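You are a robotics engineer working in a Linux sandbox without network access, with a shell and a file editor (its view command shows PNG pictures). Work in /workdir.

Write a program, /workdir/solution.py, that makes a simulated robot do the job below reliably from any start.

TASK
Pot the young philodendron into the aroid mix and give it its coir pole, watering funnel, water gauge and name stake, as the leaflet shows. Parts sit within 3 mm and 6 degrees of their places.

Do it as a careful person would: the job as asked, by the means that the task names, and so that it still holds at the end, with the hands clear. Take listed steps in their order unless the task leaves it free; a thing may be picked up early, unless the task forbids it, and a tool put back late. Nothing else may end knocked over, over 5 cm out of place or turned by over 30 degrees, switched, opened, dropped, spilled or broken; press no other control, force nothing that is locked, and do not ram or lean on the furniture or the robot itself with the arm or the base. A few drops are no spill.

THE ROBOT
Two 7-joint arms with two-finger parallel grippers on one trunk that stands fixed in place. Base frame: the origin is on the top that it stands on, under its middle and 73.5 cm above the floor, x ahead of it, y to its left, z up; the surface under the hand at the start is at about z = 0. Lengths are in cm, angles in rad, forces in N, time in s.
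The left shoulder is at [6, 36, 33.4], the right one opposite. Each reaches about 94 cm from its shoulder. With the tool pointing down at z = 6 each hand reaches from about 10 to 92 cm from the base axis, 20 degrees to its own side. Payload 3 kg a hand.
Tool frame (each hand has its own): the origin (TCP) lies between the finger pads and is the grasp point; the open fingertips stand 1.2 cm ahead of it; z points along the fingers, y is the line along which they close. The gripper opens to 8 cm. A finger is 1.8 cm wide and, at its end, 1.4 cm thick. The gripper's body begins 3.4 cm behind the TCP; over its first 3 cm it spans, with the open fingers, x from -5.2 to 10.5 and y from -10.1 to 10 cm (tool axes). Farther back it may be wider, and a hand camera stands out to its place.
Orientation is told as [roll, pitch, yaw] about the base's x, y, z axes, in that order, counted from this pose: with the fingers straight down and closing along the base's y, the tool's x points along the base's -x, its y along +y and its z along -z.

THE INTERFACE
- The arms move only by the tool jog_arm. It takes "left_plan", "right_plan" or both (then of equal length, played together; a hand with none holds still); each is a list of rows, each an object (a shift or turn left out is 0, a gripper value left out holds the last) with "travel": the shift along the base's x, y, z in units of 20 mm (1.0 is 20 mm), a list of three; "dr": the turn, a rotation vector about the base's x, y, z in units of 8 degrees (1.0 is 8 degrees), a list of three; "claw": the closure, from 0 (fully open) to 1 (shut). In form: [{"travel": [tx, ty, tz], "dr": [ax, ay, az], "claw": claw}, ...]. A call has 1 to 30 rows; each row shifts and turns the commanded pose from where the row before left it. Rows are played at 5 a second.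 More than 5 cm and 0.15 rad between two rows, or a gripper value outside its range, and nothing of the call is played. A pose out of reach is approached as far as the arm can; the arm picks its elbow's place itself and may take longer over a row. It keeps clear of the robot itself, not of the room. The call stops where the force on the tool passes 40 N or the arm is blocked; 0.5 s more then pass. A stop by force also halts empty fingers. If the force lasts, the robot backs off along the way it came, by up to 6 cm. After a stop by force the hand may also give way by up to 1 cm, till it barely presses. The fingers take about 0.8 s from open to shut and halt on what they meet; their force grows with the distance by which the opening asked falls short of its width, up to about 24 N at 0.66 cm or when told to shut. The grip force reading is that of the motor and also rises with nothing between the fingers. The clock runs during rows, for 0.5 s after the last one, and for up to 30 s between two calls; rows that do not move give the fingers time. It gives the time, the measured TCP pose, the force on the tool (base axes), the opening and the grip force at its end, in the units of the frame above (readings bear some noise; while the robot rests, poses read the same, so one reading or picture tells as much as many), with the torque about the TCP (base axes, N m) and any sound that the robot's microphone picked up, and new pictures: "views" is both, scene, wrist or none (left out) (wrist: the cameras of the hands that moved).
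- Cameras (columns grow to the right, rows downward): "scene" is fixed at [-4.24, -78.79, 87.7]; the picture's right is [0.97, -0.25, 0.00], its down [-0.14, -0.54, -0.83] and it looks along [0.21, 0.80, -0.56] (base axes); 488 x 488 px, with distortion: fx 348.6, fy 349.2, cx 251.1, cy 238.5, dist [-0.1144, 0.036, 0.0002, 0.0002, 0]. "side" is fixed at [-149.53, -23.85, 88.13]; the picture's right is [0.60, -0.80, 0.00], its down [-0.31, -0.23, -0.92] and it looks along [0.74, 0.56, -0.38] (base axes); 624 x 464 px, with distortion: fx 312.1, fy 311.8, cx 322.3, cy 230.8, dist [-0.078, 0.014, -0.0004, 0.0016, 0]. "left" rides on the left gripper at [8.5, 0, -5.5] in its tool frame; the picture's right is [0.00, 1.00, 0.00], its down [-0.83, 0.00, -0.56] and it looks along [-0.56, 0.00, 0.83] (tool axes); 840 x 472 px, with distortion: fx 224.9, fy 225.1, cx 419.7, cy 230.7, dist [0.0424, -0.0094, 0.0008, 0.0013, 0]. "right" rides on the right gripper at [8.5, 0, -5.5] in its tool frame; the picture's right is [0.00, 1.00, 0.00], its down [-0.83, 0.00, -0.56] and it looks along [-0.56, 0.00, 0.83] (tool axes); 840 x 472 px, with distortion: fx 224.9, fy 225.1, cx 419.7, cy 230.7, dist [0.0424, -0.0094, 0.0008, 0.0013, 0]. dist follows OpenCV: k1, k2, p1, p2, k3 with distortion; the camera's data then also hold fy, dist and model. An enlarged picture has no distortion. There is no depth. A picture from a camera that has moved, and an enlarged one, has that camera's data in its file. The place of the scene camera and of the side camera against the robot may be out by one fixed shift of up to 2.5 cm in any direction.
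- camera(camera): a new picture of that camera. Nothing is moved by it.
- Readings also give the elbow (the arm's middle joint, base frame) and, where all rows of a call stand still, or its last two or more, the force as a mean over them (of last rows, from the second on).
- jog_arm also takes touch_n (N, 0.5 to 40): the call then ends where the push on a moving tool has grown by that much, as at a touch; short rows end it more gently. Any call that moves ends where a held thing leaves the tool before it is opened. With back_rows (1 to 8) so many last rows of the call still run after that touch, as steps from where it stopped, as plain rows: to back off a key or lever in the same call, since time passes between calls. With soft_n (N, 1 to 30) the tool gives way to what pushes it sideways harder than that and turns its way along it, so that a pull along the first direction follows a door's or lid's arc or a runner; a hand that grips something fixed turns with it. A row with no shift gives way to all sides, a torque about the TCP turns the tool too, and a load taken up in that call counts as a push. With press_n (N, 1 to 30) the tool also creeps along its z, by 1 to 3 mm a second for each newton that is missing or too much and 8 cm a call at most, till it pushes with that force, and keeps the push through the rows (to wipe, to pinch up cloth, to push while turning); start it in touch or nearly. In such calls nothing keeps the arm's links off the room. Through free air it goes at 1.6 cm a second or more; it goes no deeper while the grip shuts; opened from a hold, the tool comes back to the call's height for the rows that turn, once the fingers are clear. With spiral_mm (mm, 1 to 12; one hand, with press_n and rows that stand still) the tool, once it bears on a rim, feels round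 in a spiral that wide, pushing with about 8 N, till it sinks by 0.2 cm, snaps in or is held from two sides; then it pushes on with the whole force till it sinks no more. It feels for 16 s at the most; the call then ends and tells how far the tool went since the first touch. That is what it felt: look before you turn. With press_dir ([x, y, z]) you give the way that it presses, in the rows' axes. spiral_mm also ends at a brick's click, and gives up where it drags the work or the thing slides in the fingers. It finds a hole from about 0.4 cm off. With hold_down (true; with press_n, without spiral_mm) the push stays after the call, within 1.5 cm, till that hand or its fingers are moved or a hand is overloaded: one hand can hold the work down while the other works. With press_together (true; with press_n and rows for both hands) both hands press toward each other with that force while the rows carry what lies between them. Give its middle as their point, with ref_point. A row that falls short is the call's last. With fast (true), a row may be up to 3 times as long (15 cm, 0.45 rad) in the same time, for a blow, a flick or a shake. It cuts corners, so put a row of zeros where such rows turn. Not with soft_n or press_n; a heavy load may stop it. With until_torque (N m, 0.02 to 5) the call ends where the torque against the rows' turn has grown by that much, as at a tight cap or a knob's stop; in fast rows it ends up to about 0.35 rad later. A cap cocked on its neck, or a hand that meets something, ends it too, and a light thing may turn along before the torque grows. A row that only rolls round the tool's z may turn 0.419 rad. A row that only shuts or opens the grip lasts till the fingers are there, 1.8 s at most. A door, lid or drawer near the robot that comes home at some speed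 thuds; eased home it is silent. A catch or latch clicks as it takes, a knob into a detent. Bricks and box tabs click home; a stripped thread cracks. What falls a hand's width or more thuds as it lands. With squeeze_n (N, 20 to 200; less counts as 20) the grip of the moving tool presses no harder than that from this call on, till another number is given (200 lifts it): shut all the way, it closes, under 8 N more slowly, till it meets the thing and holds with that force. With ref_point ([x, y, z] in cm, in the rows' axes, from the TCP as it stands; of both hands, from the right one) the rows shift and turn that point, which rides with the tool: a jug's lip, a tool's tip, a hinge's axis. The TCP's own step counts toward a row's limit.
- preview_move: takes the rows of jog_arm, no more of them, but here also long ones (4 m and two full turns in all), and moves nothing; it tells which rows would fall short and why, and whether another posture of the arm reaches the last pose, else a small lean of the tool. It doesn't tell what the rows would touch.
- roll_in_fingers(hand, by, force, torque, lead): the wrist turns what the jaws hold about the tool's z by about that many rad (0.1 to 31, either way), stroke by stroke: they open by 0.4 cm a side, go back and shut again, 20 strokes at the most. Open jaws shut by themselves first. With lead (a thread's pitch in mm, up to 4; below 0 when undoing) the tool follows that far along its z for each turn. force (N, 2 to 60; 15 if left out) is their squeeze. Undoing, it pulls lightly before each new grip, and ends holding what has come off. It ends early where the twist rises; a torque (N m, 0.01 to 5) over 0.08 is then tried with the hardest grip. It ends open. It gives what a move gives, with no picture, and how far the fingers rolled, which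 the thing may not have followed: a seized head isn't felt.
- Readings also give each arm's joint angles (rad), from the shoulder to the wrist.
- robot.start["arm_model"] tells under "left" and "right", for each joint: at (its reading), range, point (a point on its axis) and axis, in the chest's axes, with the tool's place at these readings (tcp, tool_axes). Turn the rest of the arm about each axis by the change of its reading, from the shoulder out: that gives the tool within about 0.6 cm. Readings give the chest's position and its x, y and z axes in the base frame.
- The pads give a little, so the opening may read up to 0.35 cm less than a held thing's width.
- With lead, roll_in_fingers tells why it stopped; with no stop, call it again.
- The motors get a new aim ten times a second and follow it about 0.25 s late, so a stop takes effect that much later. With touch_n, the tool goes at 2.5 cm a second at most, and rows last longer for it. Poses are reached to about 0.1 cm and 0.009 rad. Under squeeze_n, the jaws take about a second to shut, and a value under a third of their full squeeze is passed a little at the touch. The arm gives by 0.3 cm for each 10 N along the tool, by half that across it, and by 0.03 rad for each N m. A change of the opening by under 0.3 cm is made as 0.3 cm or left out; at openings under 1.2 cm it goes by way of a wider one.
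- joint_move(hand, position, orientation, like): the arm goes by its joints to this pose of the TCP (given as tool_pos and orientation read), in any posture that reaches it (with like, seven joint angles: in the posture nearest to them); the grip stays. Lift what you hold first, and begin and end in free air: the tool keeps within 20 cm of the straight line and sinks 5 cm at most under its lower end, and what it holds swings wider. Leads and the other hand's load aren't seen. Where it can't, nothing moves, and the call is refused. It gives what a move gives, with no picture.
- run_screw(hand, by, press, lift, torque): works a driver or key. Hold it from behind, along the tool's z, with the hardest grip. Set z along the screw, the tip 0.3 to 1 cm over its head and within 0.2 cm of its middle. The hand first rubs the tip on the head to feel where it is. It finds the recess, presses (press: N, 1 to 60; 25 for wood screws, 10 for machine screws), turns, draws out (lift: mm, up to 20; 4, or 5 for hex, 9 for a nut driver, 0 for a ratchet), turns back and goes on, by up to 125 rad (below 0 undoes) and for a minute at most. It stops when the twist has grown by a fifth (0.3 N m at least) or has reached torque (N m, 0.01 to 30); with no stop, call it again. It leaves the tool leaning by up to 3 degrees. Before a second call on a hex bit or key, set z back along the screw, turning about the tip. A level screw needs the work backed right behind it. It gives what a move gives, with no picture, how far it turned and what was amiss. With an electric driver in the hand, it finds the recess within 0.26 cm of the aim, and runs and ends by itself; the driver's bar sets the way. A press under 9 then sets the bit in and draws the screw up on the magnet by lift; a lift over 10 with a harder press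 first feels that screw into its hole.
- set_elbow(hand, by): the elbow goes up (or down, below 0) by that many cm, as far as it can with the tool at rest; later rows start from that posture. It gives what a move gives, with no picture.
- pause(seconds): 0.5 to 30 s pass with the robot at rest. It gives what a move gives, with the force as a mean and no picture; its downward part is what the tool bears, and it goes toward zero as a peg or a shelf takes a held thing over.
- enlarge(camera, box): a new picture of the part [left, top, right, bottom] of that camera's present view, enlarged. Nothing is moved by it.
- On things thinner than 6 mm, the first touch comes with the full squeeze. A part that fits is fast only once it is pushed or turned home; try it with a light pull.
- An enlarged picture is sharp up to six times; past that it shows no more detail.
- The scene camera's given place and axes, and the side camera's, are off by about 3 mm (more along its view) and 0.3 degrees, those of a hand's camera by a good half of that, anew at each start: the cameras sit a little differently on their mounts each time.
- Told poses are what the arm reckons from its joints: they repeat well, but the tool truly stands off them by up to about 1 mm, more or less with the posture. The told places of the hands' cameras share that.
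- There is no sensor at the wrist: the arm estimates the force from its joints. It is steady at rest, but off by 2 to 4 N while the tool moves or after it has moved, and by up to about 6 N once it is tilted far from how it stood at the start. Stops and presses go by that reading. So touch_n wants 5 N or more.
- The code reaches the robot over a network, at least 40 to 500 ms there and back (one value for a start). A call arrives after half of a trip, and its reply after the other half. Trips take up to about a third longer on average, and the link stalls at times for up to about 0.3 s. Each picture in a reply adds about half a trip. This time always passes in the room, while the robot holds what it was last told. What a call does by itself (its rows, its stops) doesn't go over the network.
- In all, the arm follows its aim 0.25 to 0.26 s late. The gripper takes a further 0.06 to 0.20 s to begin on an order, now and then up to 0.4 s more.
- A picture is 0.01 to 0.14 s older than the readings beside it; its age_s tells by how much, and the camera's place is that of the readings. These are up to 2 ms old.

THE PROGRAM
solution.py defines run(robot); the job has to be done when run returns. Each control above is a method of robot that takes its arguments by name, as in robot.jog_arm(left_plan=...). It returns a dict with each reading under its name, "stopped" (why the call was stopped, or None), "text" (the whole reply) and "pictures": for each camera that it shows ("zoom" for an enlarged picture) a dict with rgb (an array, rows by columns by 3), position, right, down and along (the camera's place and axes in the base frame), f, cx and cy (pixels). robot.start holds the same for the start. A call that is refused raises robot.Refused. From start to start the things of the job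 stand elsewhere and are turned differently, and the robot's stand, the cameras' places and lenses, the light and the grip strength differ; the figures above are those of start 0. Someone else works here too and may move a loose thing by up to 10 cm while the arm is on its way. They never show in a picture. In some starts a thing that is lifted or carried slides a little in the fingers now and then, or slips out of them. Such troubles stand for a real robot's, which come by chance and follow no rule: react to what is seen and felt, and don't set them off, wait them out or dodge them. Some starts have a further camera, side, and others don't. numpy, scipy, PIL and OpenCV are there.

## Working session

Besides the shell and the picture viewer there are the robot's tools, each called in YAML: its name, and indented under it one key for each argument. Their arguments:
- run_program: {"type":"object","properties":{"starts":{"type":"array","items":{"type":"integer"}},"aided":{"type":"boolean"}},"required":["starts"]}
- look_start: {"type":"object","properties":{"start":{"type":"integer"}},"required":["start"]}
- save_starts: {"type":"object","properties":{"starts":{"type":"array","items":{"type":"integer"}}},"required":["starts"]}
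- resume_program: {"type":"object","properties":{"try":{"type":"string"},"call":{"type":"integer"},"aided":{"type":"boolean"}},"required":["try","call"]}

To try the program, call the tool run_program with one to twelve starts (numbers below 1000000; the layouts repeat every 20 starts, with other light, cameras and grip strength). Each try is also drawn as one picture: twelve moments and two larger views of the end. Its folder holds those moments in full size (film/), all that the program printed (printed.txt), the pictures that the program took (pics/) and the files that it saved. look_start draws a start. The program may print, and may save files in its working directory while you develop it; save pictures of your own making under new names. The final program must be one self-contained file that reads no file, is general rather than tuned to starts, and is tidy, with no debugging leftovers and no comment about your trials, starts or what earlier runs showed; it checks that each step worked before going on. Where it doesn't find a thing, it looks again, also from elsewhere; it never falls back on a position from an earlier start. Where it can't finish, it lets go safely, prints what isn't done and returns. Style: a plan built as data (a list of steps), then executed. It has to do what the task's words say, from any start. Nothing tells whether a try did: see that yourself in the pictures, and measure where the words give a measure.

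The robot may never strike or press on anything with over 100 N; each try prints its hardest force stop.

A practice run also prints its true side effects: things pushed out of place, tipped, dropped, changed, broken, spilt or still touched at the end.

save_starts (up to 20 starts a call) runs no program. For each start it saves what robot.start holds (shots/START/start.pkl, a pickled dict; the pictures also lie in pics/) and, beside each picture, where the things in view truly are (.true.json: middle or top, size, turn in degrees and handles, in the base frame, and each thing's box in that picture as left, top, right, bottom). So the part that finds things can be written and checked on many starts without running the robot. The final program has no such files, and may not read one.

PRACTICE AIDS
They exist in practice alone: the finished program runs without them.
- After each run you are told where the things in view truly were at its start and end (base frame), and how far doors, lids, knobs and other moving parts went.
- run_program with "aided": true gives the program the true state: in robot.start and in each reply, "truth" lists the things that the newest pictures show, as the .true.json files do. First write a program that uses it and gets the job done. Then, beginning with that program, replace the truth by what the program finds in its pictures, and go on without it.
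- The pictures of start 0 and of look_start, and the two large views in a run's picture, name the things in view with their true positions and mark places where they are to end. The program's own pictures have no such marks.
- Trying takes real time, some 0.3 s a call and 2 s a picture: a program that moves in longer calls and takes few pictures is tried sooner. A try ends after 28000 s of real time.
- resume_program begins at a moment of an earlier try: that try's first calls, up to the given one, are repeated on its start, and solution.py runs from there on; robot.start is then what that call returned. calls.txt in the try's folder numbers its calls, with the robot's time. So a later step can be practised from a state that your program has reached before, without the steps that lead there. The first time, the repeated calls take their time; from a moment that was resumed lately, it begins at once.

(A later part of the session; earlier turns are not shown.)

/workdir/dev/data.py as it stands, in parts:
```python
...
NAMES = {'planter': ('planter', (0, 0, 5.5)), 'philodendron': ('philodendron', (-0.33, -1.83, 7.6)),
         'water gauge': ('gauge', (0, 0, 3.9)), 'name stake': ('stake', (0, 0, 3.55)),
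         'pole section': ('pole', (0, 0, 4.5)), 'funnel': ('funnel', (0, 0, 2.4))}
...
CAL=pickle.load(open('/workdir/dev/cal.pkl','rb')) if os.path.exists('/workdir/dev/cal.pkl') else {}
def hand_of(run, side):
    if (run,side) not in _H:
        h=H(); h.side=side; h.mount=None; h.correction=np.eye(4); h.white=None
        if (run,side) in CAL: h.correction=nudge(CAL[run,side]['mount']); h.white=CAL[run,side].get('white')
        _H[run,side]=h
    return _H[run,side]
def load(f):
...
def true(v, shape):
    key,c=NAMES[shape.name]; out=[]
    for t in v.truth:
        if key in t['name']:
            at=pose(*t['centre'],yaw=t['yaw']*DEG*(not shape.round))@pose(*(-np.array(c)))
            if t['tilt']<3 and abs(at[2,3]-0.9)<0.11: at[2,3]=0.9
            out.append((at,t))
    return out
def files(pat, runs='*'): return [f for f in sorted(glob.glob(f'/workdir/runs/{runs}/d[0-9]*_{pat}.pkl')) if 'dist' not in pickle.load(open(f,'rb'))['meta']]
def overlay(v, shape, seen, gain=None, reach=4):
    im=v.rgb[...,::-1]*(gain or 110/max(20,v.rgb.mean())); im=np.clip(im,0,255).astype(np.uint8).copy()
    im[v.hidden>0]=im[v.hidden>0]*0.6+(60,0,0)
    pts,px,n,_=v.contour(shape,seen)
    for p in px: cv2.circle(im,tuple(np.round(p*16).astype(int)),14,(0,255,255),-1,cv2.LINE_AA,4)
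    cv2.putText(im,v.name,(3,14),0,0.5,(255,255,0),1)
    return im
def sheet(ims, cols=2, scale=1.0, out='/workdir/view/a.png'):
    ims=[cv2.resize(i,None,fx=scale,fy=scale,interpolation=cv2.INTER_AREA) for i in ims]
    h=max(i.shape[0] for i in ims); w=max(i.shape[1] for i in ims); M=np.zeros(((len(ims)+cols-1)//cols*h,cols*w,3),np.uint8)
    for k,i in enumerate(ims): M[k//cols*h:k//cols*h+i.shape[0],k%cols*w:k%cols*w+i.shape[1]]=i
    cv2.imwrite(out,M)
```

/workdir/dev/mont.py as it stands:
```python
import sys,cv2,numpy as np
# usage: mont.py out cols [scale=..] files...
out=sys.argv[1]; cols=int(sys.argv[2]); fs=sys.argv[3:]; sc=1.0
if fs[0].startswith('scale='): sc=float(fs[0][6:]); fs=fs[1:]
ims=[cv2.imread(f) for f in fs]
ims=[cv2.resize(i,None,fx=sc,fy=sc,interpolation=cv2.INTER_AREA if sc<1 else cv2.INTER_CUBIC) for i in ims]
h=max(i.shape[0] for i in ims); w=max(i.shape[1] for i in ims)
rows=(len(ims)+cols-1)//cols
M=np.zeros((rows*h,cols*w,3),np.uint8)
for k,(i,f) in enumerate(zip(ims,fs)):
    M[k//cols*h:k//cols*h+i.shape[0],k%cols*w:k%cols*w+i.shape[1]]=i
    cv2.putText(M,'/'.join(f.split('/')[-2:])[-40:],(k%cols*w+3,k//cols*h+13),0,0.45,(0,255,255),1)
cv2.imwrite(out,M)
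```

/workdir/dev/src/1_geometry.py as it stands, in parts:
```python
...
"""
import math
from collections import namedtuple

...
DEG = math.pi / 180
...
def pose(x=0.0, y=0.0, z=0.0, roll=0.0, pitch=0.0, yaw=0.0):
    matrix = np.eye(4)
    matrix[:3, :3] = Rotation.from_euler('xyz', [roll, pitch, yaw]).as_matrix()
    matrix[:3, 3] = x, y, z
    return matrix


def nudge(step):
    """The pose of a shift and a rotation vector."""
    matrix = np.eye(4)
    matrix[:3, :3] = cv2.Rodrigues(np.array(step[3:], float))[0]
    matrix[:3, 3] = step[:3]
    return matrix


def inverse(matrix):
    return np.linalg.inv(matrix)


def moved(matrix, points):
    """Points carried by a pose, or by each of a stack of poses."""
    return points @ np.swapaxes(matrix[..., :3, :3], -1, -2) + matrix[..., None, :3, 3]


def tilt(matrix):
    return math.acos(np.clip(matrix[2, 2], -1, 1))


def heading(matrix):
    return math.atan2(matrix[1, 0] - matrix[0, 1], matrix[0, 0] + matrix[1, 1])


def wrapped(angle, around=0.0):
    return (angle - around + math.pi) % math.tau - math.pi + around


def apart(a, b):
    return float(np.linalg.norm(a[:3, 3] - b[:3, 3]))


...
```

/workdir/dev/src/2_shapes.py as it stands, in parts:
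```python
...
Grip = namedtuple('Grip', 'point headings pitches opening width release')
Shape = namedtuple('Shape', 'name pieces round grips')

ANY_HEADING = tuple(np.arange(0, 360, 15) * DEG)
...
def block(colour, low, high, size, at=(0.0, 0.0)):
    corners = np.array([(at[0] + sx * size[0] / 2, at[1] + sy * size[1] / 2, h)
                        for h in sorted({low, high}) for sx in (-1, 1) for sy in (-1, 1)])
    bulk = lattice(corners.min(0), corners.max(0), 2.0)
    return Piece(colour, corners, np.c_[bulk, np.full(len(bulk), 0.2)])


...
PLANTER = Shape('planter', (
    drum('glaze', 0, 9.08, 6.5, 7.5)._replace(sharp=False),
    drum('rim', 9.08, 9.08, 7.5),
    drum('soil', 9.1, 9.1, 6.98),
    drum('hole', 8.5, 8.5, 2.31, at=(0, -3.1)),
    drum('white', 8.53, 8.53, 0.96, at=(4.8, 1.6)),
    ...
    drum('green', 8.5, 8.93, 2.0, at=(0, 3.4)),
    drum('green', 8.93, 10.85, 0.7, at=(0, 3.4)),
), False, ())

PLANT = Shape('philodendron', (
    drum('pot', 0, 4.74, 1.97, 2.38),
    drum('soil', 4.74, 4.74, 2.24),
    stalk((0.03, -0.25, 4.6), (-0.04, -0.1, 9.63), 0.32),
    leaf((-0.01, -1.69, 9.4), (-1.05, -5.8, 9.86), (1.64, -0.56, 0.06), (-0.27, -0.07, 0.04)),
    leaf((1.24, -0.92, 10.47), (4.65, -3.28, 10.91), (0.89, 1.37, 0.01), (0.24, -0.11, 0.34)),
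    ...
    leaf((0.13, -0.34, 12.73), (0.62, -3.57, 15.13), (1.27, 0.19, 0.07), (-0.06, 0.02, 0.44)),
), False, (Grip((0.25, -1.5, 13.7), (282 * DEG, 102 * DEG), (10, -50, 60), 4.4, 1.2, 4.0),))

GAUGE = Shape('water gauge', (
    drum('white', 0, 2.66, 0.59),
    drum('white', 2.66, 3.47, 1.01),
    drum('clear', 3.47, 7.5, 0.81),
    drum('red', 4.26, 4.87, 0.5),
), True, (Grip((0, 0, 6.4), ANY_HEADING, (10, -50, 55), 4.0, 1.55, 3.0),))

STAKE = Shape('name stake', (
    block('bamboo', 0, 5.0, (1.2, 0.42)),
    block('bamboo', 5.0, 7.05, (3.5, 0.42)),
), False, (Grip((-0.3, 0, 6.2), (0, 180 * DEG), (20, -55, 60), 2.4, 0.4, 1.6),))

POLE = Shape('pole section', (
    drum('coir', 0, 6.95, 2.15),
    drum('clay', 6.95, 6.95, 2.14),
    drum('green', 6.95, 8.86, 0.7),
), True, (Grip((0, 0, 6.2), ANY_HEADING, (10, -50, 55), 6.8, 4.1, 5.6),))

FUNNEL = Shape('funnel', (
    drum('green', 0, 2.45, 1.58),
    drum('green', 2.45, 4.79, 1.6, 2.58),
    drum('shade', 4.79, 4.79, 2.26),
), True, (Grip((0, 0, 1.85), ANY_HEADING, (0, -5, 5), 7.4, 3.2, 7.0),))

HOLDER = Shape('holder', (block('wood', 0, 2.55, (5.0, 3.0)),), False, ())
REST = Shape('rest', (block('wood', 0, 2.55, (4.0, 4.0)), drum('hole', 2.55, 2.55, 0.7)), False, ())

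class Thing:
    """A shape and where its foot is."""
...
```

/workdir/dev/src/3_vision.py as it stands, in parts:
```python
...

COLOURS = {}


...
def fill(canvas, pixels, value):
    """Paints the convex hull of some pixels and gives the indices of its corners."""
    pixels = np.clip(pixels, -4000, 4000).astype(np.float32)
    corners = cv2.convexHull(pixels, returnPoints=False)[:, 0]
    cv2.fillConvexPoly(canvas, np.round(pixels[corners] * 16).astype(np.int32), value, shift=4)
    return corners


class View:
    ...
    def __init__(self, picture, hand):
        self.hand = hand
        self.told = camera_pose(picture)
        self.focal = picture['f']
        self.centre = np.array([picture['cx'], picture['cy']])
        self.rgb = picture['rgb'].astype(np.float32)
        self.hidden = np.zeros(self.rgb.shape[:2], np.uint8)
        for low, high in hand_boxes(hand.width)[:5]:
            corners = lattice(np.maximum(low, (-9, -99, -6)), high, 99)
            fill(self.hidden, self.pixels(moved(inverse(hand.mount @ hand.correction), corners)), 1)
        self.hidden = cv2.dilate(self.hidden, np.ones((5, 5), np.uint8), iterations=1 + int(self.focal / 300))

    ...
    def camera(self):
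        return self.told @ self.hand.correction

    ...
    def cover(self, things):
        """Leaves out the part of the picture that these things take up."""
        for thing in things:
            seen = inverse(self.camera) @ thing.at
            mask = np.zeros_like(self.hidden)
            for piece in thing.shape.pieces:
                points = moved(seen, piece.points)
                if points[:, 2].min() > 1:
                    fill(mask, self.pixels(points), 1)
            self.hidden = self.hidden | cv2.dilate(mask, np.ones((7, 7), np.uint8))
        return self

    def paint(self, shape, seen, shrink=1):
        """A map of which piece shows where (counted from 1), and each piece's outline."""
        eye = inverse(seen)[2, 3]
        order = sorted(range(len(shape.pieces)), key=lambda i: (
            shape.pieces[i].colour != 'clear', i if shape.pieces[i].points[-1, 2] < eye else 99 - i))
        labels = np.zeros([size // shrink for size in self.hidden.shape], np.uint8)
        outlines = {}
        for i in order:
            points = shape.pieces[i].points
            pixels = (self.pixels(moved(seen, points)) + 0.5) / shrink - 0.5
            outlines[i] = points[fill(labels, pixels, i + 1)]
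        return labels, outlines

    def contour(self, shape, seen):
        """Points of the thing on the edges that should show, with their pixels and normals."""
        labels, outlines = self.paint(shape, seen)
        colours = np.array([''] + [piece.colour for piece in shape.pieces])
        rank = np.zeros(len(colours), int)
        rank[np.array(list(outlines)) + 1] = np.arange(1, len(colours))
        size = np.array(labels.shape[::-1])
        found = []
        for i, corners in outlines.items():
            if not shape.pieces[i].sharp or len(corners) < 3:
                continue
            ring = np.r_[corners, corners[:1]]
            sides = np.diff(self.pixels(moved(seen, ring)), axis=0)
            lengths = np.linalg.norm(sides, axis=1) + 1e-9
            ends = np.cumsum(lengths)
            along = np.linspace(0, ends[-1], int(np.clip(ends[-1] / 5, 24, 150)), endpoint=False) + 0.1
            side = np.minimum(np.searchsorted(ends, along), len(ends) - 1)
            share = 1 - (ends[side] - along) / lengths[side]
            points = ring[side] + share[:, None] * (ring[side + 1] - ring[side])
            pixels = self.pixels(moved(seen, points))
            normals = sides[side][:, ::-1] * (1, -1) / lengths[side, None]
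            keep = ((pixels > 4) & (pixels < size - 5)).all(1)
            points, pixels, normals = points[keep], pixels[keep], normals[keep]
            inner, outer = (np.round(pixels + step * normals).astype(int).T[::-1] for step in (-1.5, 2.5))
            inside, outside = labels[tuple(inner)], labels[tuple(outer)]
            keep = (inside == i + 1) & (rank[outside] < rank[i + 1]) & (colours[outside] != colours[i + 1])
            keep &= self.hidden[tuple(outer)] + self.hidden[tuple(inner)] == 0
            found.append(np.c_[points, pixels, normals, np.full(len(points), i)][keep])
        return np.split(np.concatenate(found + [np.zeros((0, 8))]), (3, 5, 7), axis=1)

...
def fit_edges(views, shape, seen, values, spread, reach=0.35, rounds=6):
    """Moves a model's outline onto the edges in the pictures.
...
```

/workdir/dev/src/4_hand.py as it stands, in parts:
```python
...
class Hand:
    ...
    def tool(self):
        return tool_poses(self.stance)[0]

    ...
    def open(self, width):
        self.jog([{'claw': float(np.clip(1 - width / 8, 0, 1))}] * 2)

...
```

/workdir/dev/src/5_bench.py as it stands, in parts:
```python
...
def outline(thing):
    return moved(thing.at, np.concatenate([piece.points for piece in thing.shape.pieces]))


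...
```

View /workdir/view/a.png

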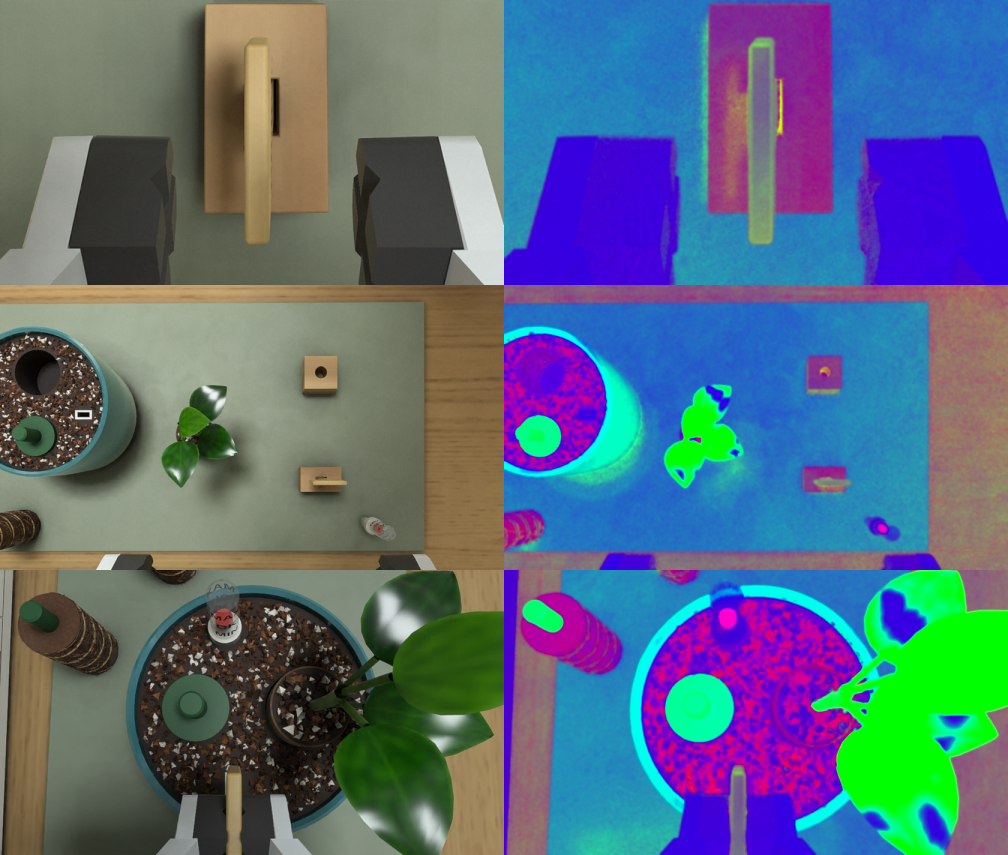

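```bash
cd /workdir/dev; python - <<'E'
s=open('src/2_shapes.py').read()
s=s.replace("Shape = namedtuple('Shape', 'name pieces round grips')\n","""

class Shape:
    \"\"\"A thing as convex pieces, with z up from its foot. Its mark is a colour and a radius to spot it by.\"\"\"

    def __init__(self, name, pieces, mark=None, is_round=False, grips=()):
        self.name, self.pieces, self.mark, self.round, self.grips = name, pieces, mark, is_round, grips
        self.points = np.concatenate([piece.points for piece in pieces])
        self.middle = (self.points.min(0) + self.points.max(0)) / 2

""")
import re
s=s.replace("""8.93, 10.85, 0.7, at=(0, 3.4)),
), False, ())""","""8.93, 10.85, 0.7, at=(0, 3.4)),
), ('soil', 5.0))""")
s=s.replace("), False, (Grip((0.25","), ('leaf', 2.5), False, (Grip((0.25")
s=s.replace("), True, (Grip((0, 0, 6.4)","), ('red', 0.5), True, (Grip((0, 0, 6.4)")
s=s.replace("), False, (Grip((-0.3","), ('bamboo', 1.0), False, (Grip((-0.3")
s=s.replace("), True, (Grip((0, 0, 6.2)","), ('coir', 2.0), True, (Grip((0, 0, 6.2)")
s=s.replace("), True, (Grip((0, 0, 1.85)","), ('green', 2.0), True, (Grip((0, 0, 1.85)")
s=s.replace("(5.0, 3.0)),), False, ())","(5.0, 3.0)),), ('wood', 1.5))").replace("2.55, 2.55, 0.7)), False, ())","2.55, 2.55, 0.7)), ('wood', 1.5))\nBOARD = Shape('board', (block('board', 0, 0, (32.5, 88.0)),), ('board', 12.0))")
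open('src/2_shapes.py','w').write(s)

s=open('src/3_vision.py').read()
s=s.replace("COLOURS = {}\n",'''# Logs of red / green, blue / green and brightness, each against the board's; then their spreads.
COLOURS = {
    'board': (0.00, -0.01, -0.10, 0.012, 0.025, 0.35),
    'table': (0.26, -0.24, -0.15, 0.02, 0.03, 0.30),
    'wood': (0.255, -0.185, -0.20, 0.025, 0.04, 0.38),
    'bamboo': (0.205, -0.24, -0.15, 0.03, 0.06, 0.38),
    'white': (0.07, 0.08, 0.05, 0.028, 0.03, 0.38),
    'clear': (0.04, 0.06, -0.20, 0.04, 0.03, 0.25),
    'red': (0.59, 0.05, -0.42, 0.18, 0.05, 0.30),
    'coir': (0.29, -0.18, -1.10, 0.05, 0.07, 0.32),
    'clay': (0.38, -0.16, -0.96, 0.045, 0.05, 0.36),
    'pot': (0.21, -0.045, -1.05, 0.07, 0.06, 0.42),
    'soil': (0.26, -0.02, -0.95, 0.10, 0.075, 0.45),
    'hole': (0.17, 0.03, -1.60, 0.08, 0.12, 0.60),
    'leaf': (-0.50, -0.73, -1.05, 0.16, 0.30, 0.38),
    'stalk': (-0.16, -0.56, -1.27, 0.07, 0.15, 0.30),
    'green': (-0.30, -0.19, -0.87, 0.085, 0.07, 0.40),
    'shade': (-0.43, -0.26, -1.40, 0.12, 0.08, 0.35),
    'rim': (-0.42, 0.16, -0.27, 0.085, 0.03, 0.25),
    'glaze': (-0.19, 0.02, -0.58, 0.07, 0.03, 0.28),
}
UNSEEN = 0.2
''')
a=s.index("    def paint("); b=s.index("    def contour(")
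s=s[:a]+'''    def paint(self, shape, seen, corner=(0, 0), size=None, shrink=1):
        """A map of which piece shows where (counted from 1), and each piece's outline."""
        eye = inverse(seen)[2, 3]
        order = sorted(range(len(shape.pieces)), key=lambda i: (
            shape.pieces[i].colour != 'clear', i if shape.pieces[i].points[-1, 2] < eye else 99 - i))
        labels = np.zeros(self.hidden.shape if size is None else size[::-1], np.uint8)
        outlines = {}
        for i in order:
            points = shape.pieces[i].points
            pixels = (self.pixels(moved(seen, points)) + 0.5) / shrink - 0.5 - corner
            outlines[i] = points[fill(labels, pixels, i + 1)]
        return labels, outlines

    def ray(self, pixel, height):
        """The point at a height that shows at a pixel."""
        way = self.camera[:3, :3] @ np.r_[(pixel - self.centre) / self.focal, 1]
        return self.camera[:3, 3] + way * (height - self.camera[2, 3]) / min(way[2], -0.05)

    def likeness(self, colour, shrink):
        """For each pixel of the shrunk picture, how well the colour explains it, from 0 to 1."""
        if shrink not in self.likenesses:
            small = cv2.resize(cv2.GaussianBlur(self.rgb, (0, 0), 1.0), None, fx=1 / shrink, fy=1 / shrink,
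                               interpolation=cv2.INTER_AREA)
            logs = np.log(small + 5) - self.hand.board_colour
            tint = np.dstack([logs[..., 0] - logs[..., 1], logs[..., 2] - logs[..., 1], logs.mean(2)])
            odds = np.array([-np.log(model[3:]).sum() - 4 * np.log1p((((tint - model[:3]) / model[3:]) ** 2).sum(2) / 5)
                             for model in COLOURS.values()])
            maps = np.exp(0.4 * (odds - odds.max(0))).astype(np.float32)
            maps[:, cv2.resize(self.hidden, small.shape[1::-1], interpolation=cv2.INTER_NEAREST) > 0] = UNSEEN
            self.likenesses[shrink] = dict(zip(COLOURS, maps))
        return self.likenesses[shrink][colour]

    def spots(self, colour, radius, level):
        """Pixels at the middle of patches of a colour that are about that wide, the clearest first."""
        size = radius * self.focal / (self.camera[2, 3] - level - 3)
        shrink = 2 if size < 20 else 4
        likeness = self.likeness(colour, shrink)
        near, far = (cv2.GaussianBlur(likeness, (0, 0), k * size / shrink) for k in (0.6, 2.0))
        patch = near - far
        window = np.ones((2 * int(size / shrink) + 1,) * 2, np.uint8)
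        rows, columns = np.nonzero((patch == cv2.dilate(patch, window)) & (patch > 0.1))
        order = np.argsort(-patch[rows, columns])
        return np.c_[columns, rows][order] * shrink + (shrink - 1) / 2

    def match(self, shape, at, slack):
        """How well the colours show a shape within slack (cm) of a pose, and where they show it best."""
        seen = inverse(self.camera) @ at
        points = moved(seen, shape.points)
        if points[:, 2].min() < 1.5:
            return 0.0, at
        scale = self.focal / points[:, 2].mean()
        pixels = self.pixels(points)
        shrink = 2 if np.ptp(pixels, axis=0).max() < 200 else 4
        band, play = max(2, round(0.5 * scale / shrink)), math.ceil(slack * scale / shrink)
        limit = np.array(self.hidden.shape[::-1])
        if (pixels.max(0) < 0).any() or (pixels.min(0) > limit).any():
            return 0.0, at
        pixels = np.clip(pixels, -limit, 2 * limit)
        corner = np.floor(pixels.min(0) / shrink).astype(int) - band - 1
        size = np.ceil(pixels.max(0) / shrink).astype(int) + band + 2 - corner
        labels = self.paint(shape, seen, corner, size, shrink)[0]
        around = (cv2.dilate(labels, np.ones((2 * band + 1,) * 2, np.uint8)) > 0) & (labels == 0)
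        colours = [piece.colour for piece in shape.pieces]
        crop = np.array([[1, 0, play - corner[0]], [0, 1, play - corner[1]]], float)
        scores, weights = np.zeros((2 * play + 1,) * 2), 1e-6
        for colour in set(colours):
            inside = np.array([False] + [other == colour for other in colours])[labels]
            if inside.sum() > 3:
                template = (inside / inside.sum() - around / max(1, around.sum())).astype(np.float32)
                part = cv2.warpAffine(self.likeness(colour, shrink), crop, (size + 2 * play).tolist(),
                                      flags=cv2.INTER_NEAREST, borderValue=UNSEEN)
                scores += math.sqrt(inside.sum()) * cv2.matchTemplate(part, template, cv2.TM_CCORR)
                weights += math.sqrt(inside.sum())
        shift = np.array(np.unravel_index(scores.argmax(), scores.shape)[::-1]) - play
        middle = moved(at, shape.middle[None])[0]
        step = self.ray(self.pixels(moved(seen, shape.middle[None])[0]) + shift * shrink, middle[2]) - middle
        return scores.max() / weights, pose(*step) @ at

'''+s[b:]
s=s.replace("        self.hidden = np.zeros(self.rgb.shape[:2], np.uint8)\n","        self.likenesses = {}\n        self.hidden = np.zeros(self.rgb.shape[:2], np.uint8)\n")
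s=s.replace("""        \"\"\"Leaves out the part of the picture that these things take up.\"\"\"
""","""        \"\"\"This view without the part that these things take up.\"\"\"
        view = copy.copy(self)
        view.likenesses = {}
""").replace("""            self.hidden = self.hidden | cv2.dilate(mask, np.ones((7, 7), np.uint8))
        return self""","""            view.hidden = view.hidden | cv2.dilate(mask, np.ones((7, 7), np.uint8))
        return view""")
s+='''

def turned(shape, at, turn):
    """A pose turned about the shape's middle by a rotation vector in the base's axes."""
    middle = pose(*moved(at, shape.middle[None])[0])
    return middle @ nudge([0, 0, 0, *turn]) @ inverse(middle) @ at


def grounded(shape, at, level):
    return pose(z=level - moved(at, shape.points)[:, 2].min()) @ at


def postures(shape, fallen):
    """The ways a shape stands on a level top, or lies after it has tipped over."""
    if not fallen:
        return [pose(yaw=yaw) for yaw in (ANY_HEADING[:1] if shape.round else ANY_HEADING)]
    heights, lying = shape.points[:, 2], []
    for side in shape.falls:
        out = shape.points[:, :2] @ (math.cos(side), math.sin(side))
        angle = np.arctan2(heights, out - out[heights < 0.01].max())[heights > 1].min()
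        lying += [pose(pitch=angle, yaw=yaw) @ pose(yaw=-side) for yaw in ANY_HEADING]
    return lying


def search(view, shape, spot, level, fallen=False):
    """The best pose, and its score, for a shape whose mark shows at a spot."""
    marked = np.concatenate([piece.points for piece in shape.pieces if piece.colour == shape.mark[0]])
    trials = []
    for posture in postures(shape, fallen):
        at = grounded(shape, posture, level)
        mark = moved(at, marked).mean(0)
        trials.append(view.match(shape, pose(*(view.ray(spot, mark[2]) - mark)) @ at, 1.0 + shape.mark[1] * 0.6))
    axes = np.eye(3) if fallen else np.eye(3)[2:] * (not shape.round)
    climbed = []
    for _, at in sorted(trials, key=lambda trial: -trial[0])[:3 if fallen else 1]:
        best = view.match(shape, at, 0.8)
        for step in (10, 10, 5, 5, 2.5) if fallen else (7, 3.5):
            for turn in np.r_[axes, -axes] * step * DEG:
                trial = view.match(shape, grounded(shape, turned(shape, best[1], turn), level), 0.8)
                best = trial if trial[0] > best[0] else best
        climbed.append(best)
    return max(climbed, key=lambda trial: trial[0])


def locate(views, shape, at, spread, reach=0.35):
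    """Refines a pose by the edges; spread is its doubt along and about the base's axes."""
    middle = pose(*moved(at, shape.middle[None])[0])
    rest = inverse(middle) @ at
    fit = fit_edges(views, shape, lambda values, view: inverse(view.camera) @ middle @ nudge(values) @ rest,
                    np.zeros(6), spread, reach)
    return fit.support, middle @ nudge(fit.values) @ rest
'''
open('src/3_vision.py','w').write(s)
s=open('src/1_geometry.py').read().replace("import math\n","import copy\nimport math\n"); open('src/1_geometry.py','w').write(s)
s=open('src/2_shapes.py').read()
s=s.replace("is_round=False, grips=()):","is_round=False, grips=(), falls=(0.0,)):").replace("        self.points = np.concatenate([piece.points for piece in pieces])\n","        self.falls = falls\n        self.points = np.concatenate([piece.points for piece in pieces])\n")
s=s.replace("4.4, 1.2, 4.0),))","4.4, 1.2, 4.0),), ANY_HEADING[::2])").replace("2.4, 0.4, 1.6),))","2.4, 0.4, 1.6),), (90 * DEG,))")
open('src/2_shapes.py','w').write(s)
s=open('data.py').read()
s=s.replace("h.white=CAL[run,side].get('white')","h.board_colour=CAL[run,side].get('white')")
open('data.py','w').write(s)
E
cat > t_det.py <<'E'
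exec(open('/workdir/dev/data.py').read())
from collections import defaultdict
R=defaultdict(list); miss=defaultdict(list); t0=time.time()
for f in files(sys.argv[1])[::int(sys.argv[2])]:
    if (f.split('/')[-2],'left') not in CAL: continue
    v=load(f); ref=true(load(files('calib_left',v.run)[0]),PLANTER)[0][0]; x,y=ref[:2,3]
    top=Shape('top',PLANTER.pieces[1:2])
    fitted=[Thing(Q,a) for Q in (PLANT,GAUGE,STAKE,POLE,FUNNEL) for a,u in true(v,Q) if np.hypot(*(a[:2,3]-ref[:2,3]))<7.5]
    v=v.cover([Thing(top,ref)]+fitted)
    for S in (PLANT,POLE,FUNNEL,GAUGE,HOLDER,REST):
        T=[pose(x+8,y+30,.9,yaw=-90*DEG)] if S is HOLDER else [pose(x-5,y+30,.9)] if S is REST else [a for a,u in true(v,S) if np.hypot(*(a[:2,3]-ref[:2,3]))>7.5 and u['tilt']<3]
        got=set()
        for spot in v.spots(*S.mark,.9)[:8]:
            P=v.ray(spot,3)
            if not (x-25<P[0]<x+24 and abs(P[1]-y)<52): continue
            sc,at=search(v,S,spot,.9)
            if sc<.2: continue
            su,at2=locate([v],S,at,[.5,.5,.03,1e-4,1e-4,1e-4 if S.round else .1])
            d=[apart(at2,a) for a in T]
            if d and min(d)<1.0:
                k=int(np.argmin(d)); got.add(k); R[S.name,'true'].append((sc,su,apart(at,T[k]),d[k],abs(wrapped(heading(at2)-heading(T[k])))/DEG*(S is PLANT)))
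                if sc<.35: print('low',v.name,S.name,'%.2f %.2f'%(sc,su),spot)
            else:
                R[S.name,'false'].append((sc,su))
                if sc>.35 and S.grips: print('false',v.name,S.name,'%.2f %.2f'%(sc,su),spot)
        for k,a in enumerate(T):
            px=v.pixels(moved(inverse(v.camera)@a,S.points))
            if k not in got and (px>0).all() and (px<(840,474)).all(): print('miss',v.name,S.name,px.mean(0).round())
for k in sorted(R): print(k,len(R[k]),np.percentile(R[k],[0,10,50,90,100],axis=0).T.round(2).tolist())
print(time.time()-t0)
E
python t_det.py 'survey_*' 1 > /tmp/a.txt & python t_det.py 'top_*' 1 > /tmp/b.txt; wait; cat /tmp/a.txt; echo; cat /tmp/b.txt
```

```text
low 012_start0/d020_survey_left pole section 0.27 0.32 [ 25.5 409.5]
miss 015_start1/d015_survey_left holder [589. 319.]
miss 015_start1/d018_survey_left holder [590. 320.]
miss 015_start1/d026_survey_left holder [592. 321.]
miss 015_start7/d047_survey_right holder [608. 439.]
miss 015_start7/d047_survey_right rest [691. 444.]
miss 015_start7/d055_survey_right holder [590. 390.]
miss 015_start7/d055_survey_right rest [672. 397.]
miss 015_start7/d060_survey_right holder [630. 335.]
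miss 015_start7/d060_survey_right rest [715. 324.]
miss 015_start7/d065_survey_right holder [626. 301.]
miss 015_start7/d065_survey_right rest [715. 284.]
miss 015_start7/d070_survey_right holder [616. 264.]
miss 015_start7/d070_survey_right rest [710. 240.]
('funnel', 'false') 2 [[0.21, 0.21, 0.21, 0.22, 0.22], [0.23, 0.23, 0.23, 0.23, 0.23]]
('funnel', 'true') 37 [[0.62, 0.66, 0.76, 0.82, 0.85], [0.73, 0.75, 0.83, 0.89, 0.91], [0.01, 0.04, 0.1, 0.23, 0.28], [0.01, 0.05, 0.09, 0.17, 0.23], [0.0, 0.0, 0.0, 0.0, 0.0]]
('holder', 'false') 383 [[0.2, 0.21, 0.26, 0.35, 0.62], [0.0, 0.03, 0.05, 0.29, 0.57]]
('holder', 'true') 24 [[0.69, 0.73, 0.77, 0.79, 0.8], [0.74, 0.77, 0.79, 0.82, 0.82], [0.03, 0.07, 0.11, 0.17, 0.21], [0.03, 0.04, 0.08, 0.12, 0.16], [0.0, 0.0, 0.0, 0.0, 0.0]]
('philodendron', 'false') 7 [[0.21, 0.21, 0.22, 0.22, 0.22], [0.12, 0.14, 0.15, 0.2, 0.21]]
('philodendron', 'true') 8 [[0.58, 0.58, 0.62, 0.68, 0.7], [0.54, 0.54, 0.58, 0.63, 0.66], [0.03, 0.05, 0.14, 0.21, 0.25], [0.04, 0.05, 0.07, 0.1, 0.12], [0.0, 0.02, 0.39, 0.71, 0.75]]
('pole section', 'false') 9 [[0.21, 0.22, 0.23, 0.29, 0.29], [0.07, 0.08, 0.21, 0.31, 0.31]]
('pole section', 'true') 76 [[0.27, 0.67, 0.76, 0.81, 0.83], [0.32, 0.57, 0.65, 0.7, 0.78], [0.01, 0.04, 0.1, 0.18, 0.91], [0.0, 0.02, 0.11, 0.18, 0.74], [0.0, 0.0, 0.0, 0.0, 0.0]]
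('rest', 'false') 66 [[0.2, 0.2, 0.25, 0.38, 0.39], [0.05, 0.08, 0.25, 0.34, 0.48]]
('rest', 'true') 27 [[0.61, 0.63, 0.67, 0.68, 0.68], [0.74, 0.78, 0.83, 0.87, 0.88], [0.03, 0.05, 0.1, 0.19, 0.21], [0.01, 0.02, 0.08, 0.13, 0.14], [0.0, 0.0, 0.0, 0.0, 0.0]]
('water gauge', 'false') 16 [[0.21, 0.21, 0.23, 0.26, 0.26], [0.03, 0.09, 0.24, 0.34, 0.36]]
('water gauge', 'true') 21 [[0.59, 0.64, 0.68, 0.73, 0.77], [0.45, 0.46, 0.47, 0.54, 0.57], [0.01, 0.03, 0.07, 0.16, 0.2], [0.03, 0.05, 0.07, 0.1, 0.12], [0.0, 0.0, 0.0, 0.0, 0.0]]
97.37580180168152

low 015_start1/d011_top_philodendron rest 0.24 0.41 [500.5 336.5]
miss 015_start1/d019_top_gauge holder [491. 308.]
false 015_start2/d011_top_philodendron funnel 0.41 0.18 [417.5 313.5]
false 015_start2/d011_top_philodendron funnel 0.41 0.18 [465.5 341.5]
low 015_start2/d019_top_gauge rest 0.30 0.54 [373.5   1.5]
false 015_start4/d011_top_philodendron funnel 0.41 0.20 [449.5 353.5]
miss 015_start4/d021_top_gauge holder [359. 377.]
miss 015_start6/d034_top_stake water gauge [524. 258.]
low 015_start6/d042_top_pole funnel 0.25 0.70 [333.5 385.5]
miss 015_start7/d019_top_gauge holder [355. 352.]
miss 015_start7/d035_top_pole pole section [561. 407.]
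miss 015_start7/d048_top_pole holder [363. 389.]
miss 015_start7/d048_top_pole rest [441. 395.]
('funnel', 'false') 12 [[0.2, 0.21, 0.27, 0.41, 0.41], [0.09, 0.14, 0.17, 0.23, 0.23]]
('funnel', 'true') 21 [[0.25, 0.68, 0.82, 0.86, 0.9], [0.5, 0.7, 0.77, 0.91, 0.91], [0.03, 0.05, 0.13, 0.18, 0.19], [0.02, 0.05, 0.08, 0.17, 0.18], [0.0, 0.0, 0.0, 0.0, 0.0]]
('holder', 'false') 221 [[0.2, 0.21, 0.27, 0.46, 0.6], [0.01, 0.07, 0.24, 0.4, 0.76]]
('holder', 'true') 20 [[0.4, 0.53, 0.78, 0.82, 0.82], [0.57, 0.59, 0.82, 0.87, 0.91], [0.01, 0.03, 0.06, 0.16, 0.23], [0.02, 0.03, 0.06, 0.13, 0.14], [0.0, 0.0, 0.0, 0.0, 0.0]]
('philodendron', 'false') 2 [[0.2, 0.2, 0.22, 0.23, 0.23], [0.07, 0.08, 0.12, 0.16, 0.17]]
('philodendron', 'true') 7 [[0.6, 0.61, 0.64, 0.65, 0.67], [0.53, 0.54, 0.61, 0.64, 0.69], [0.06, 0.06, 0.07, 0.14, 0.16], [0.04, 0.05, 0.09, 0.1, 0.11], [0.2, 0.22, 0.31, 0.37, 0.38]]
('pole section', 'false') 14 [[0.21, 0.22, 0.25, 0.28, 0.31], [0.06, 0.09, 0.13, 0.28, 0.33]]
('pole section', 'true') 46 [[0.39, 0.66, 0.78, 0.83, 0.85], [0.44, 0.52, 0.61, 0.71, 0.82], [0.01, 0.05, 0.11, 0.2, 0.88], [0.02, 0.05, 0.08, 0.15, 0.95], [0.0, 0.0, 0.0, 0.0, 0.0]]
('rest', 'false') 89 [[0.2, 0.2, 0.24, 0.37, 0.4], [0.01, 0.06, 0.16, 0.33, 0.45]]
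('rest', 'true') 19 [[0.24, 0.43, 0.7, 0.72, 0.72], [0.41, 0.62, 0.8, 0.89, 0.89], [0.01, 0.05, 0.1, 0.21, 0.36], [0.03, 0.04, 0.07, 0.18, 0.26], [0.0, 0.0, 0.0, 0.0, 0.0]]
('water gauge', 'false') 32 [[0.2, 0.21, 0.24, 0.29, 0.32], [0.03, 0.05, 0.12, 0.19, 0.2]]
('water gauge', 'true') 13 [[0.39, 0.6, 0.65, 0.73, 0.76], [0.46, 0.48, 0.54, 0.59, 0.63], [0.02, 0.03, 0.08, 0.13, 0.19], [0.01, 0.04, 0.05, 0.12, 0.13], [0.0, 0.0, 0.0, 0.0, 0.0]]
60.042264461517334
```

```bash
cd /workdir/dev; cat > t_hand.py <<'E'
exec(open('/workdir/dev/data.py').read())
rng=np.random.default_rng(1)
def held(v,shape,load,squash=1.0):
    soft=shape is PLANT
    def seen(x,v): return inverse(v.hand.mount@v.hand.correction)@np.diag([1,x[6],1,1])@nudge(x[:6])@load
    sp=(.3,.15,.3,.1,.15,.15,.1) if soft else (.3,.05,.3,.01,.1,.01,1e-4)
    f=fit_edges([v],shape,seen,[0]*6+[squash],sp,.6 if soft else .4,7)
    return f,nudge(f.values[:6])@load,seen(f.values,v)
ims=[]
S={'plant':PLANT,'gauge':GAUGE,'stake':STAKE,'pole':POLE,'funnel':FUNNEL}[sys.argv[1]]; key=NAMES[S.name][0]; n=0
for f in files('high_'+key):
    if (f.split('/')[-2],'left') not in CAL: continue
    k=int(f.split('/')[-1][1:4]); out=[]
    for g in (f,f.replace('d%03d_high'%k,'d%03d_near'%(k+1))):
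        v=load(g); T=true(v,S)
        if not T: continue
        at,t=min(T,key=lambda a:apart(a[0],v.tool))
        if apart(at,v.tool)>16: continue
        L=inverse(v.tool)@at
        for rep in range(2):
            L0=nudge(rng.normal(size=6)*(.15,0,.15,0,.04,0)*rep)@L
            fit,L1,seen=held(v,S,L0,v.width/2.6 if S is PLANT else 1)
            W=v.tool@L1; out.append(np.r_[L1[:3,3]-L[:3,3],tilt(W)/DEG,wrapped(heading(W)-heading(at))/DEG,fit.support,fit.values[6]])
        if g==f: ims.append(overlay(v,S,seen))
    if out:
        out=np.array(out); n+=1
        if n<9: print(v.name[:16],'tilt',t['tilt'],'w',v.width,out.mean(0).round(2),np.ptp(out,axis=0)[:5].round(2))
sheet(ims[:6],3,.7,f'/workdir/view/{sys.argv[1]}.png')
E
for s in plant gauge stake; do echo $s; python t_hand.py $s; done > /tmp/a.txt & for s in pole funnel; do echo $s; python t_hand.py $s; done; wait; cat /tmp/a.txt; python mont.py ../view/a.png 1 scale=0.8 ../view/plant.png ../view/stake.png ../view/gauge.png
```

```text
pole
012_start0/d048_ tilt 0 w 4.14 [-0.14  0.14  0.06  0.24  0.02  0.58  1.  ] [0.01 0.04 0.02 0.12 0.04]
012_start0/d058_ tilt 0 w 4.14 [0.01 0.12 0.07 0.35 0.07 0.55 1.  ] [0.05 0.04 0.06 0.3  0.07]
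012_start5/d048_ tilt 0 w 4.13 [0.03 0.04 0.11 0.6  0.04 0.52 1.  ] [0.03 0.05 0.02 0.32 0.01]
012_start5/d058_ tilt 0 w 4.14 [0.06 0.   0.09 0.33 0.06 0.52 1.  ] [0.07 0.03 0.02 0.07 0.  ]
012_start5/d068_ tilt 0 w 4.13 [-0.08  0.04  0.12  0.74 -0.01  0.72  1.  ] [0.01 0.06 0.03 0.07 0.04]
015_start1/d035_ tilt 0 w 4.16 [ 0.09  0.03  0.1   0.51 -0.06  0.53  1.  ] [0.03 0.04 0.05 0.05 0.03]
015_start1/d043_ tilt 0 w 4.16 [-0.05  0.05  0.08  0.2  -0.07  0.53  1.  ] [0.02 0.01 0.04 0.14 0.01]
015_start1/d051_ tilt 0 w 4.12 [ 0.01 -0.03  0.16  0.57 -0.1   0.56  1.  ] [0.01 0.01 0.02 0.07 0.02]
funnel
012_start0/d074_ tilt 0 w 3.18 [-0.07  0.05  0.1   0.36 -0.01  0.95  1.  ] [0.02 0.04 0.04 0.17 0.03]
012_start5/d080_ tilt 0 w 3.31 [-0.05 -0.01  0.12  0.08  0.    0.89  1.  ] [0.04 0.05 0.03 0.09 0.03]
015_start2/d064_ tilt 0 w 3.15 [ 0.07  0.01 -0.06  2.61 -0.01  0.71  1.  ] [0.41 0.02 0.28 6.94 0.03]
015_start3/d066_ tilt 0 w 3.13 [ 0.03  0.04  0.01  0.53 -0.    0.94  1.  ] [0.06 0.04 0.05 0.61 0.03]
015_start4/d073_ tilt 0 w 3.14 [ 0.04 -0.    0.07  0.28 -0.    0.91  1.  ] [0.09 0.01 0.14 0.65 0.01]
015_start6/d078_ tilt 0 w 3.17 [-0.01 -0.    0.02  0.4  -0.    0.96  1.  ] [0.06 0.01 0.14 0.26 0.  ]
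plant
012_start0/d018_ tilt 1 w 1.18 [-0.01 -0.89  0.05  5.08 -3.97  0.5   0.52] [0.04 0.18 0.01 1.   1.89]
012_start5/d018_ tilt 9 w 1.89 [-0.04 -0.16  0.01  1.77  0.9   0.27  0.75] [1.   0.33 0.35 2.29 4.22]
015_start2/d016_ tilt 0 w 1.18 [ 0.04 -0.9   0.    4.68 -4.13  0.46  0.5 ] [0.1  0.18 0.02 1.01 0.54]
015_start3/d018_ tilt 0 w 1.19 [-0.   -0.8   0.11  4.7  -6.61  0.44  0.51] [0.08 0.06 0.01 0.28 1.11]
015_start4/d018_ tilt 1 w 1.08 [-0.02 -0.8   0.03  4.17 -3.18  0.54  0.49] [0.08 0.13 0.05 0.07 0.11]
015_start6/d016_ tilt 2 w 1.68 [-0.04  0.4   0.14  1.26 -0.3   0.36  0.72] [0.01 0.03 0.03 0.27 0.71]
015_start7/d016_ tilt 0 w 1.19 [ 0.04 -1.04  0.02  5.46 -4.13  0.47  0.52] [0.01 0.14 0.1  0.82 1.16]
gauge
012_start0/d028_ tilt 1 w 1.55 [-0.06 -0.04 -0.05  0.36 -0.    0.65  1.  ] [0.01 0.08 0.02 0.27 0.01]
012_start5/d028_ tilt 0 w 1.55 [ 0.18 -0.04 -0.07  0.63  0.03  0.68  1.  ] [0.88 0.07 0.2  1.95 0.05]
015_start1/d024_ tilt 0 w 1.56 [ 0.03 -0.05 -0.01  0.35  0.01  0.46  1.  ] [0.23 0.04 0.23 0.45 0.01]
015_start2/d024_ tilt 0 w 1.55 [-0.04  0.01  0.01  0.16 -0.01  0.72  1.  ] [0.01 0.06 0.05 0.08 0.02]
015_start3/d026_ tilt 0 w 1.54 [-0.04 -0.04  0.1   0.08 -0.01  0.79  1.  ] [0.02 0.12 0.02 0.1  0.02]
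015_start4/d026_ tilt 0 w 1.56 [-0.01  0.1   0.09  0.32  0.03  0.76  1.  ] [0.02 0.07 0.04 0.12 0.03]
015_start7/d024_ tilt 0 w 1.54 [-0.01  0.01  0.08  0.25 -0.01  0.82  1.  ] [0.03 0.07 0.03 0.06 0.  ]
stake
012_start0/d038_ tilt 0 w 0.41 [-0.03 -0.01 -0.08  3.28  0.01  0.68  1.  ] [0.82 0.05 0.4  3.4  0.14]
012_start5/d038_ tilt 0 w 0.42 [-0.07 -0.03 -0.18  3.17 -0.08  0.69  1.  ] [0.78 0.02 0.38 5.05 0.07]
015_start2/d032_ tilt 0 w 0.42 [-0.1   0.   -0.18  3.5   0.    0.67  1.  ] [0.9  0.03 0.43 5.62 0.44]
015_start3/d034_ tilt 0 w 0.42 [ 0.21 -0.03  0.06  0.71  0.02  0.82  1.  ] [0.05 0.05 0.11 0.83 0.17]
015_start4/d034_ tilt 0 w 0.43 [ 0.37 -0.02  0.09  1.73 -0.19  0.73  1.  ] [0.1  0.03 0.07 1.1  0.03]
015_start6/d039_ tilt 0 w 0.41 [ 0.22 -0.04  0.02  0.79  0.21  0.8   1.  ] [0.16 0.01 0.13 0.57 0.04]
015_start7/d032_ tilt 0 w 0.42 [ 0.28 -0.    0.04  1.43  0.34  0.67  1.  ] [0.13 0.03 0.29 2.8  0.11]
```

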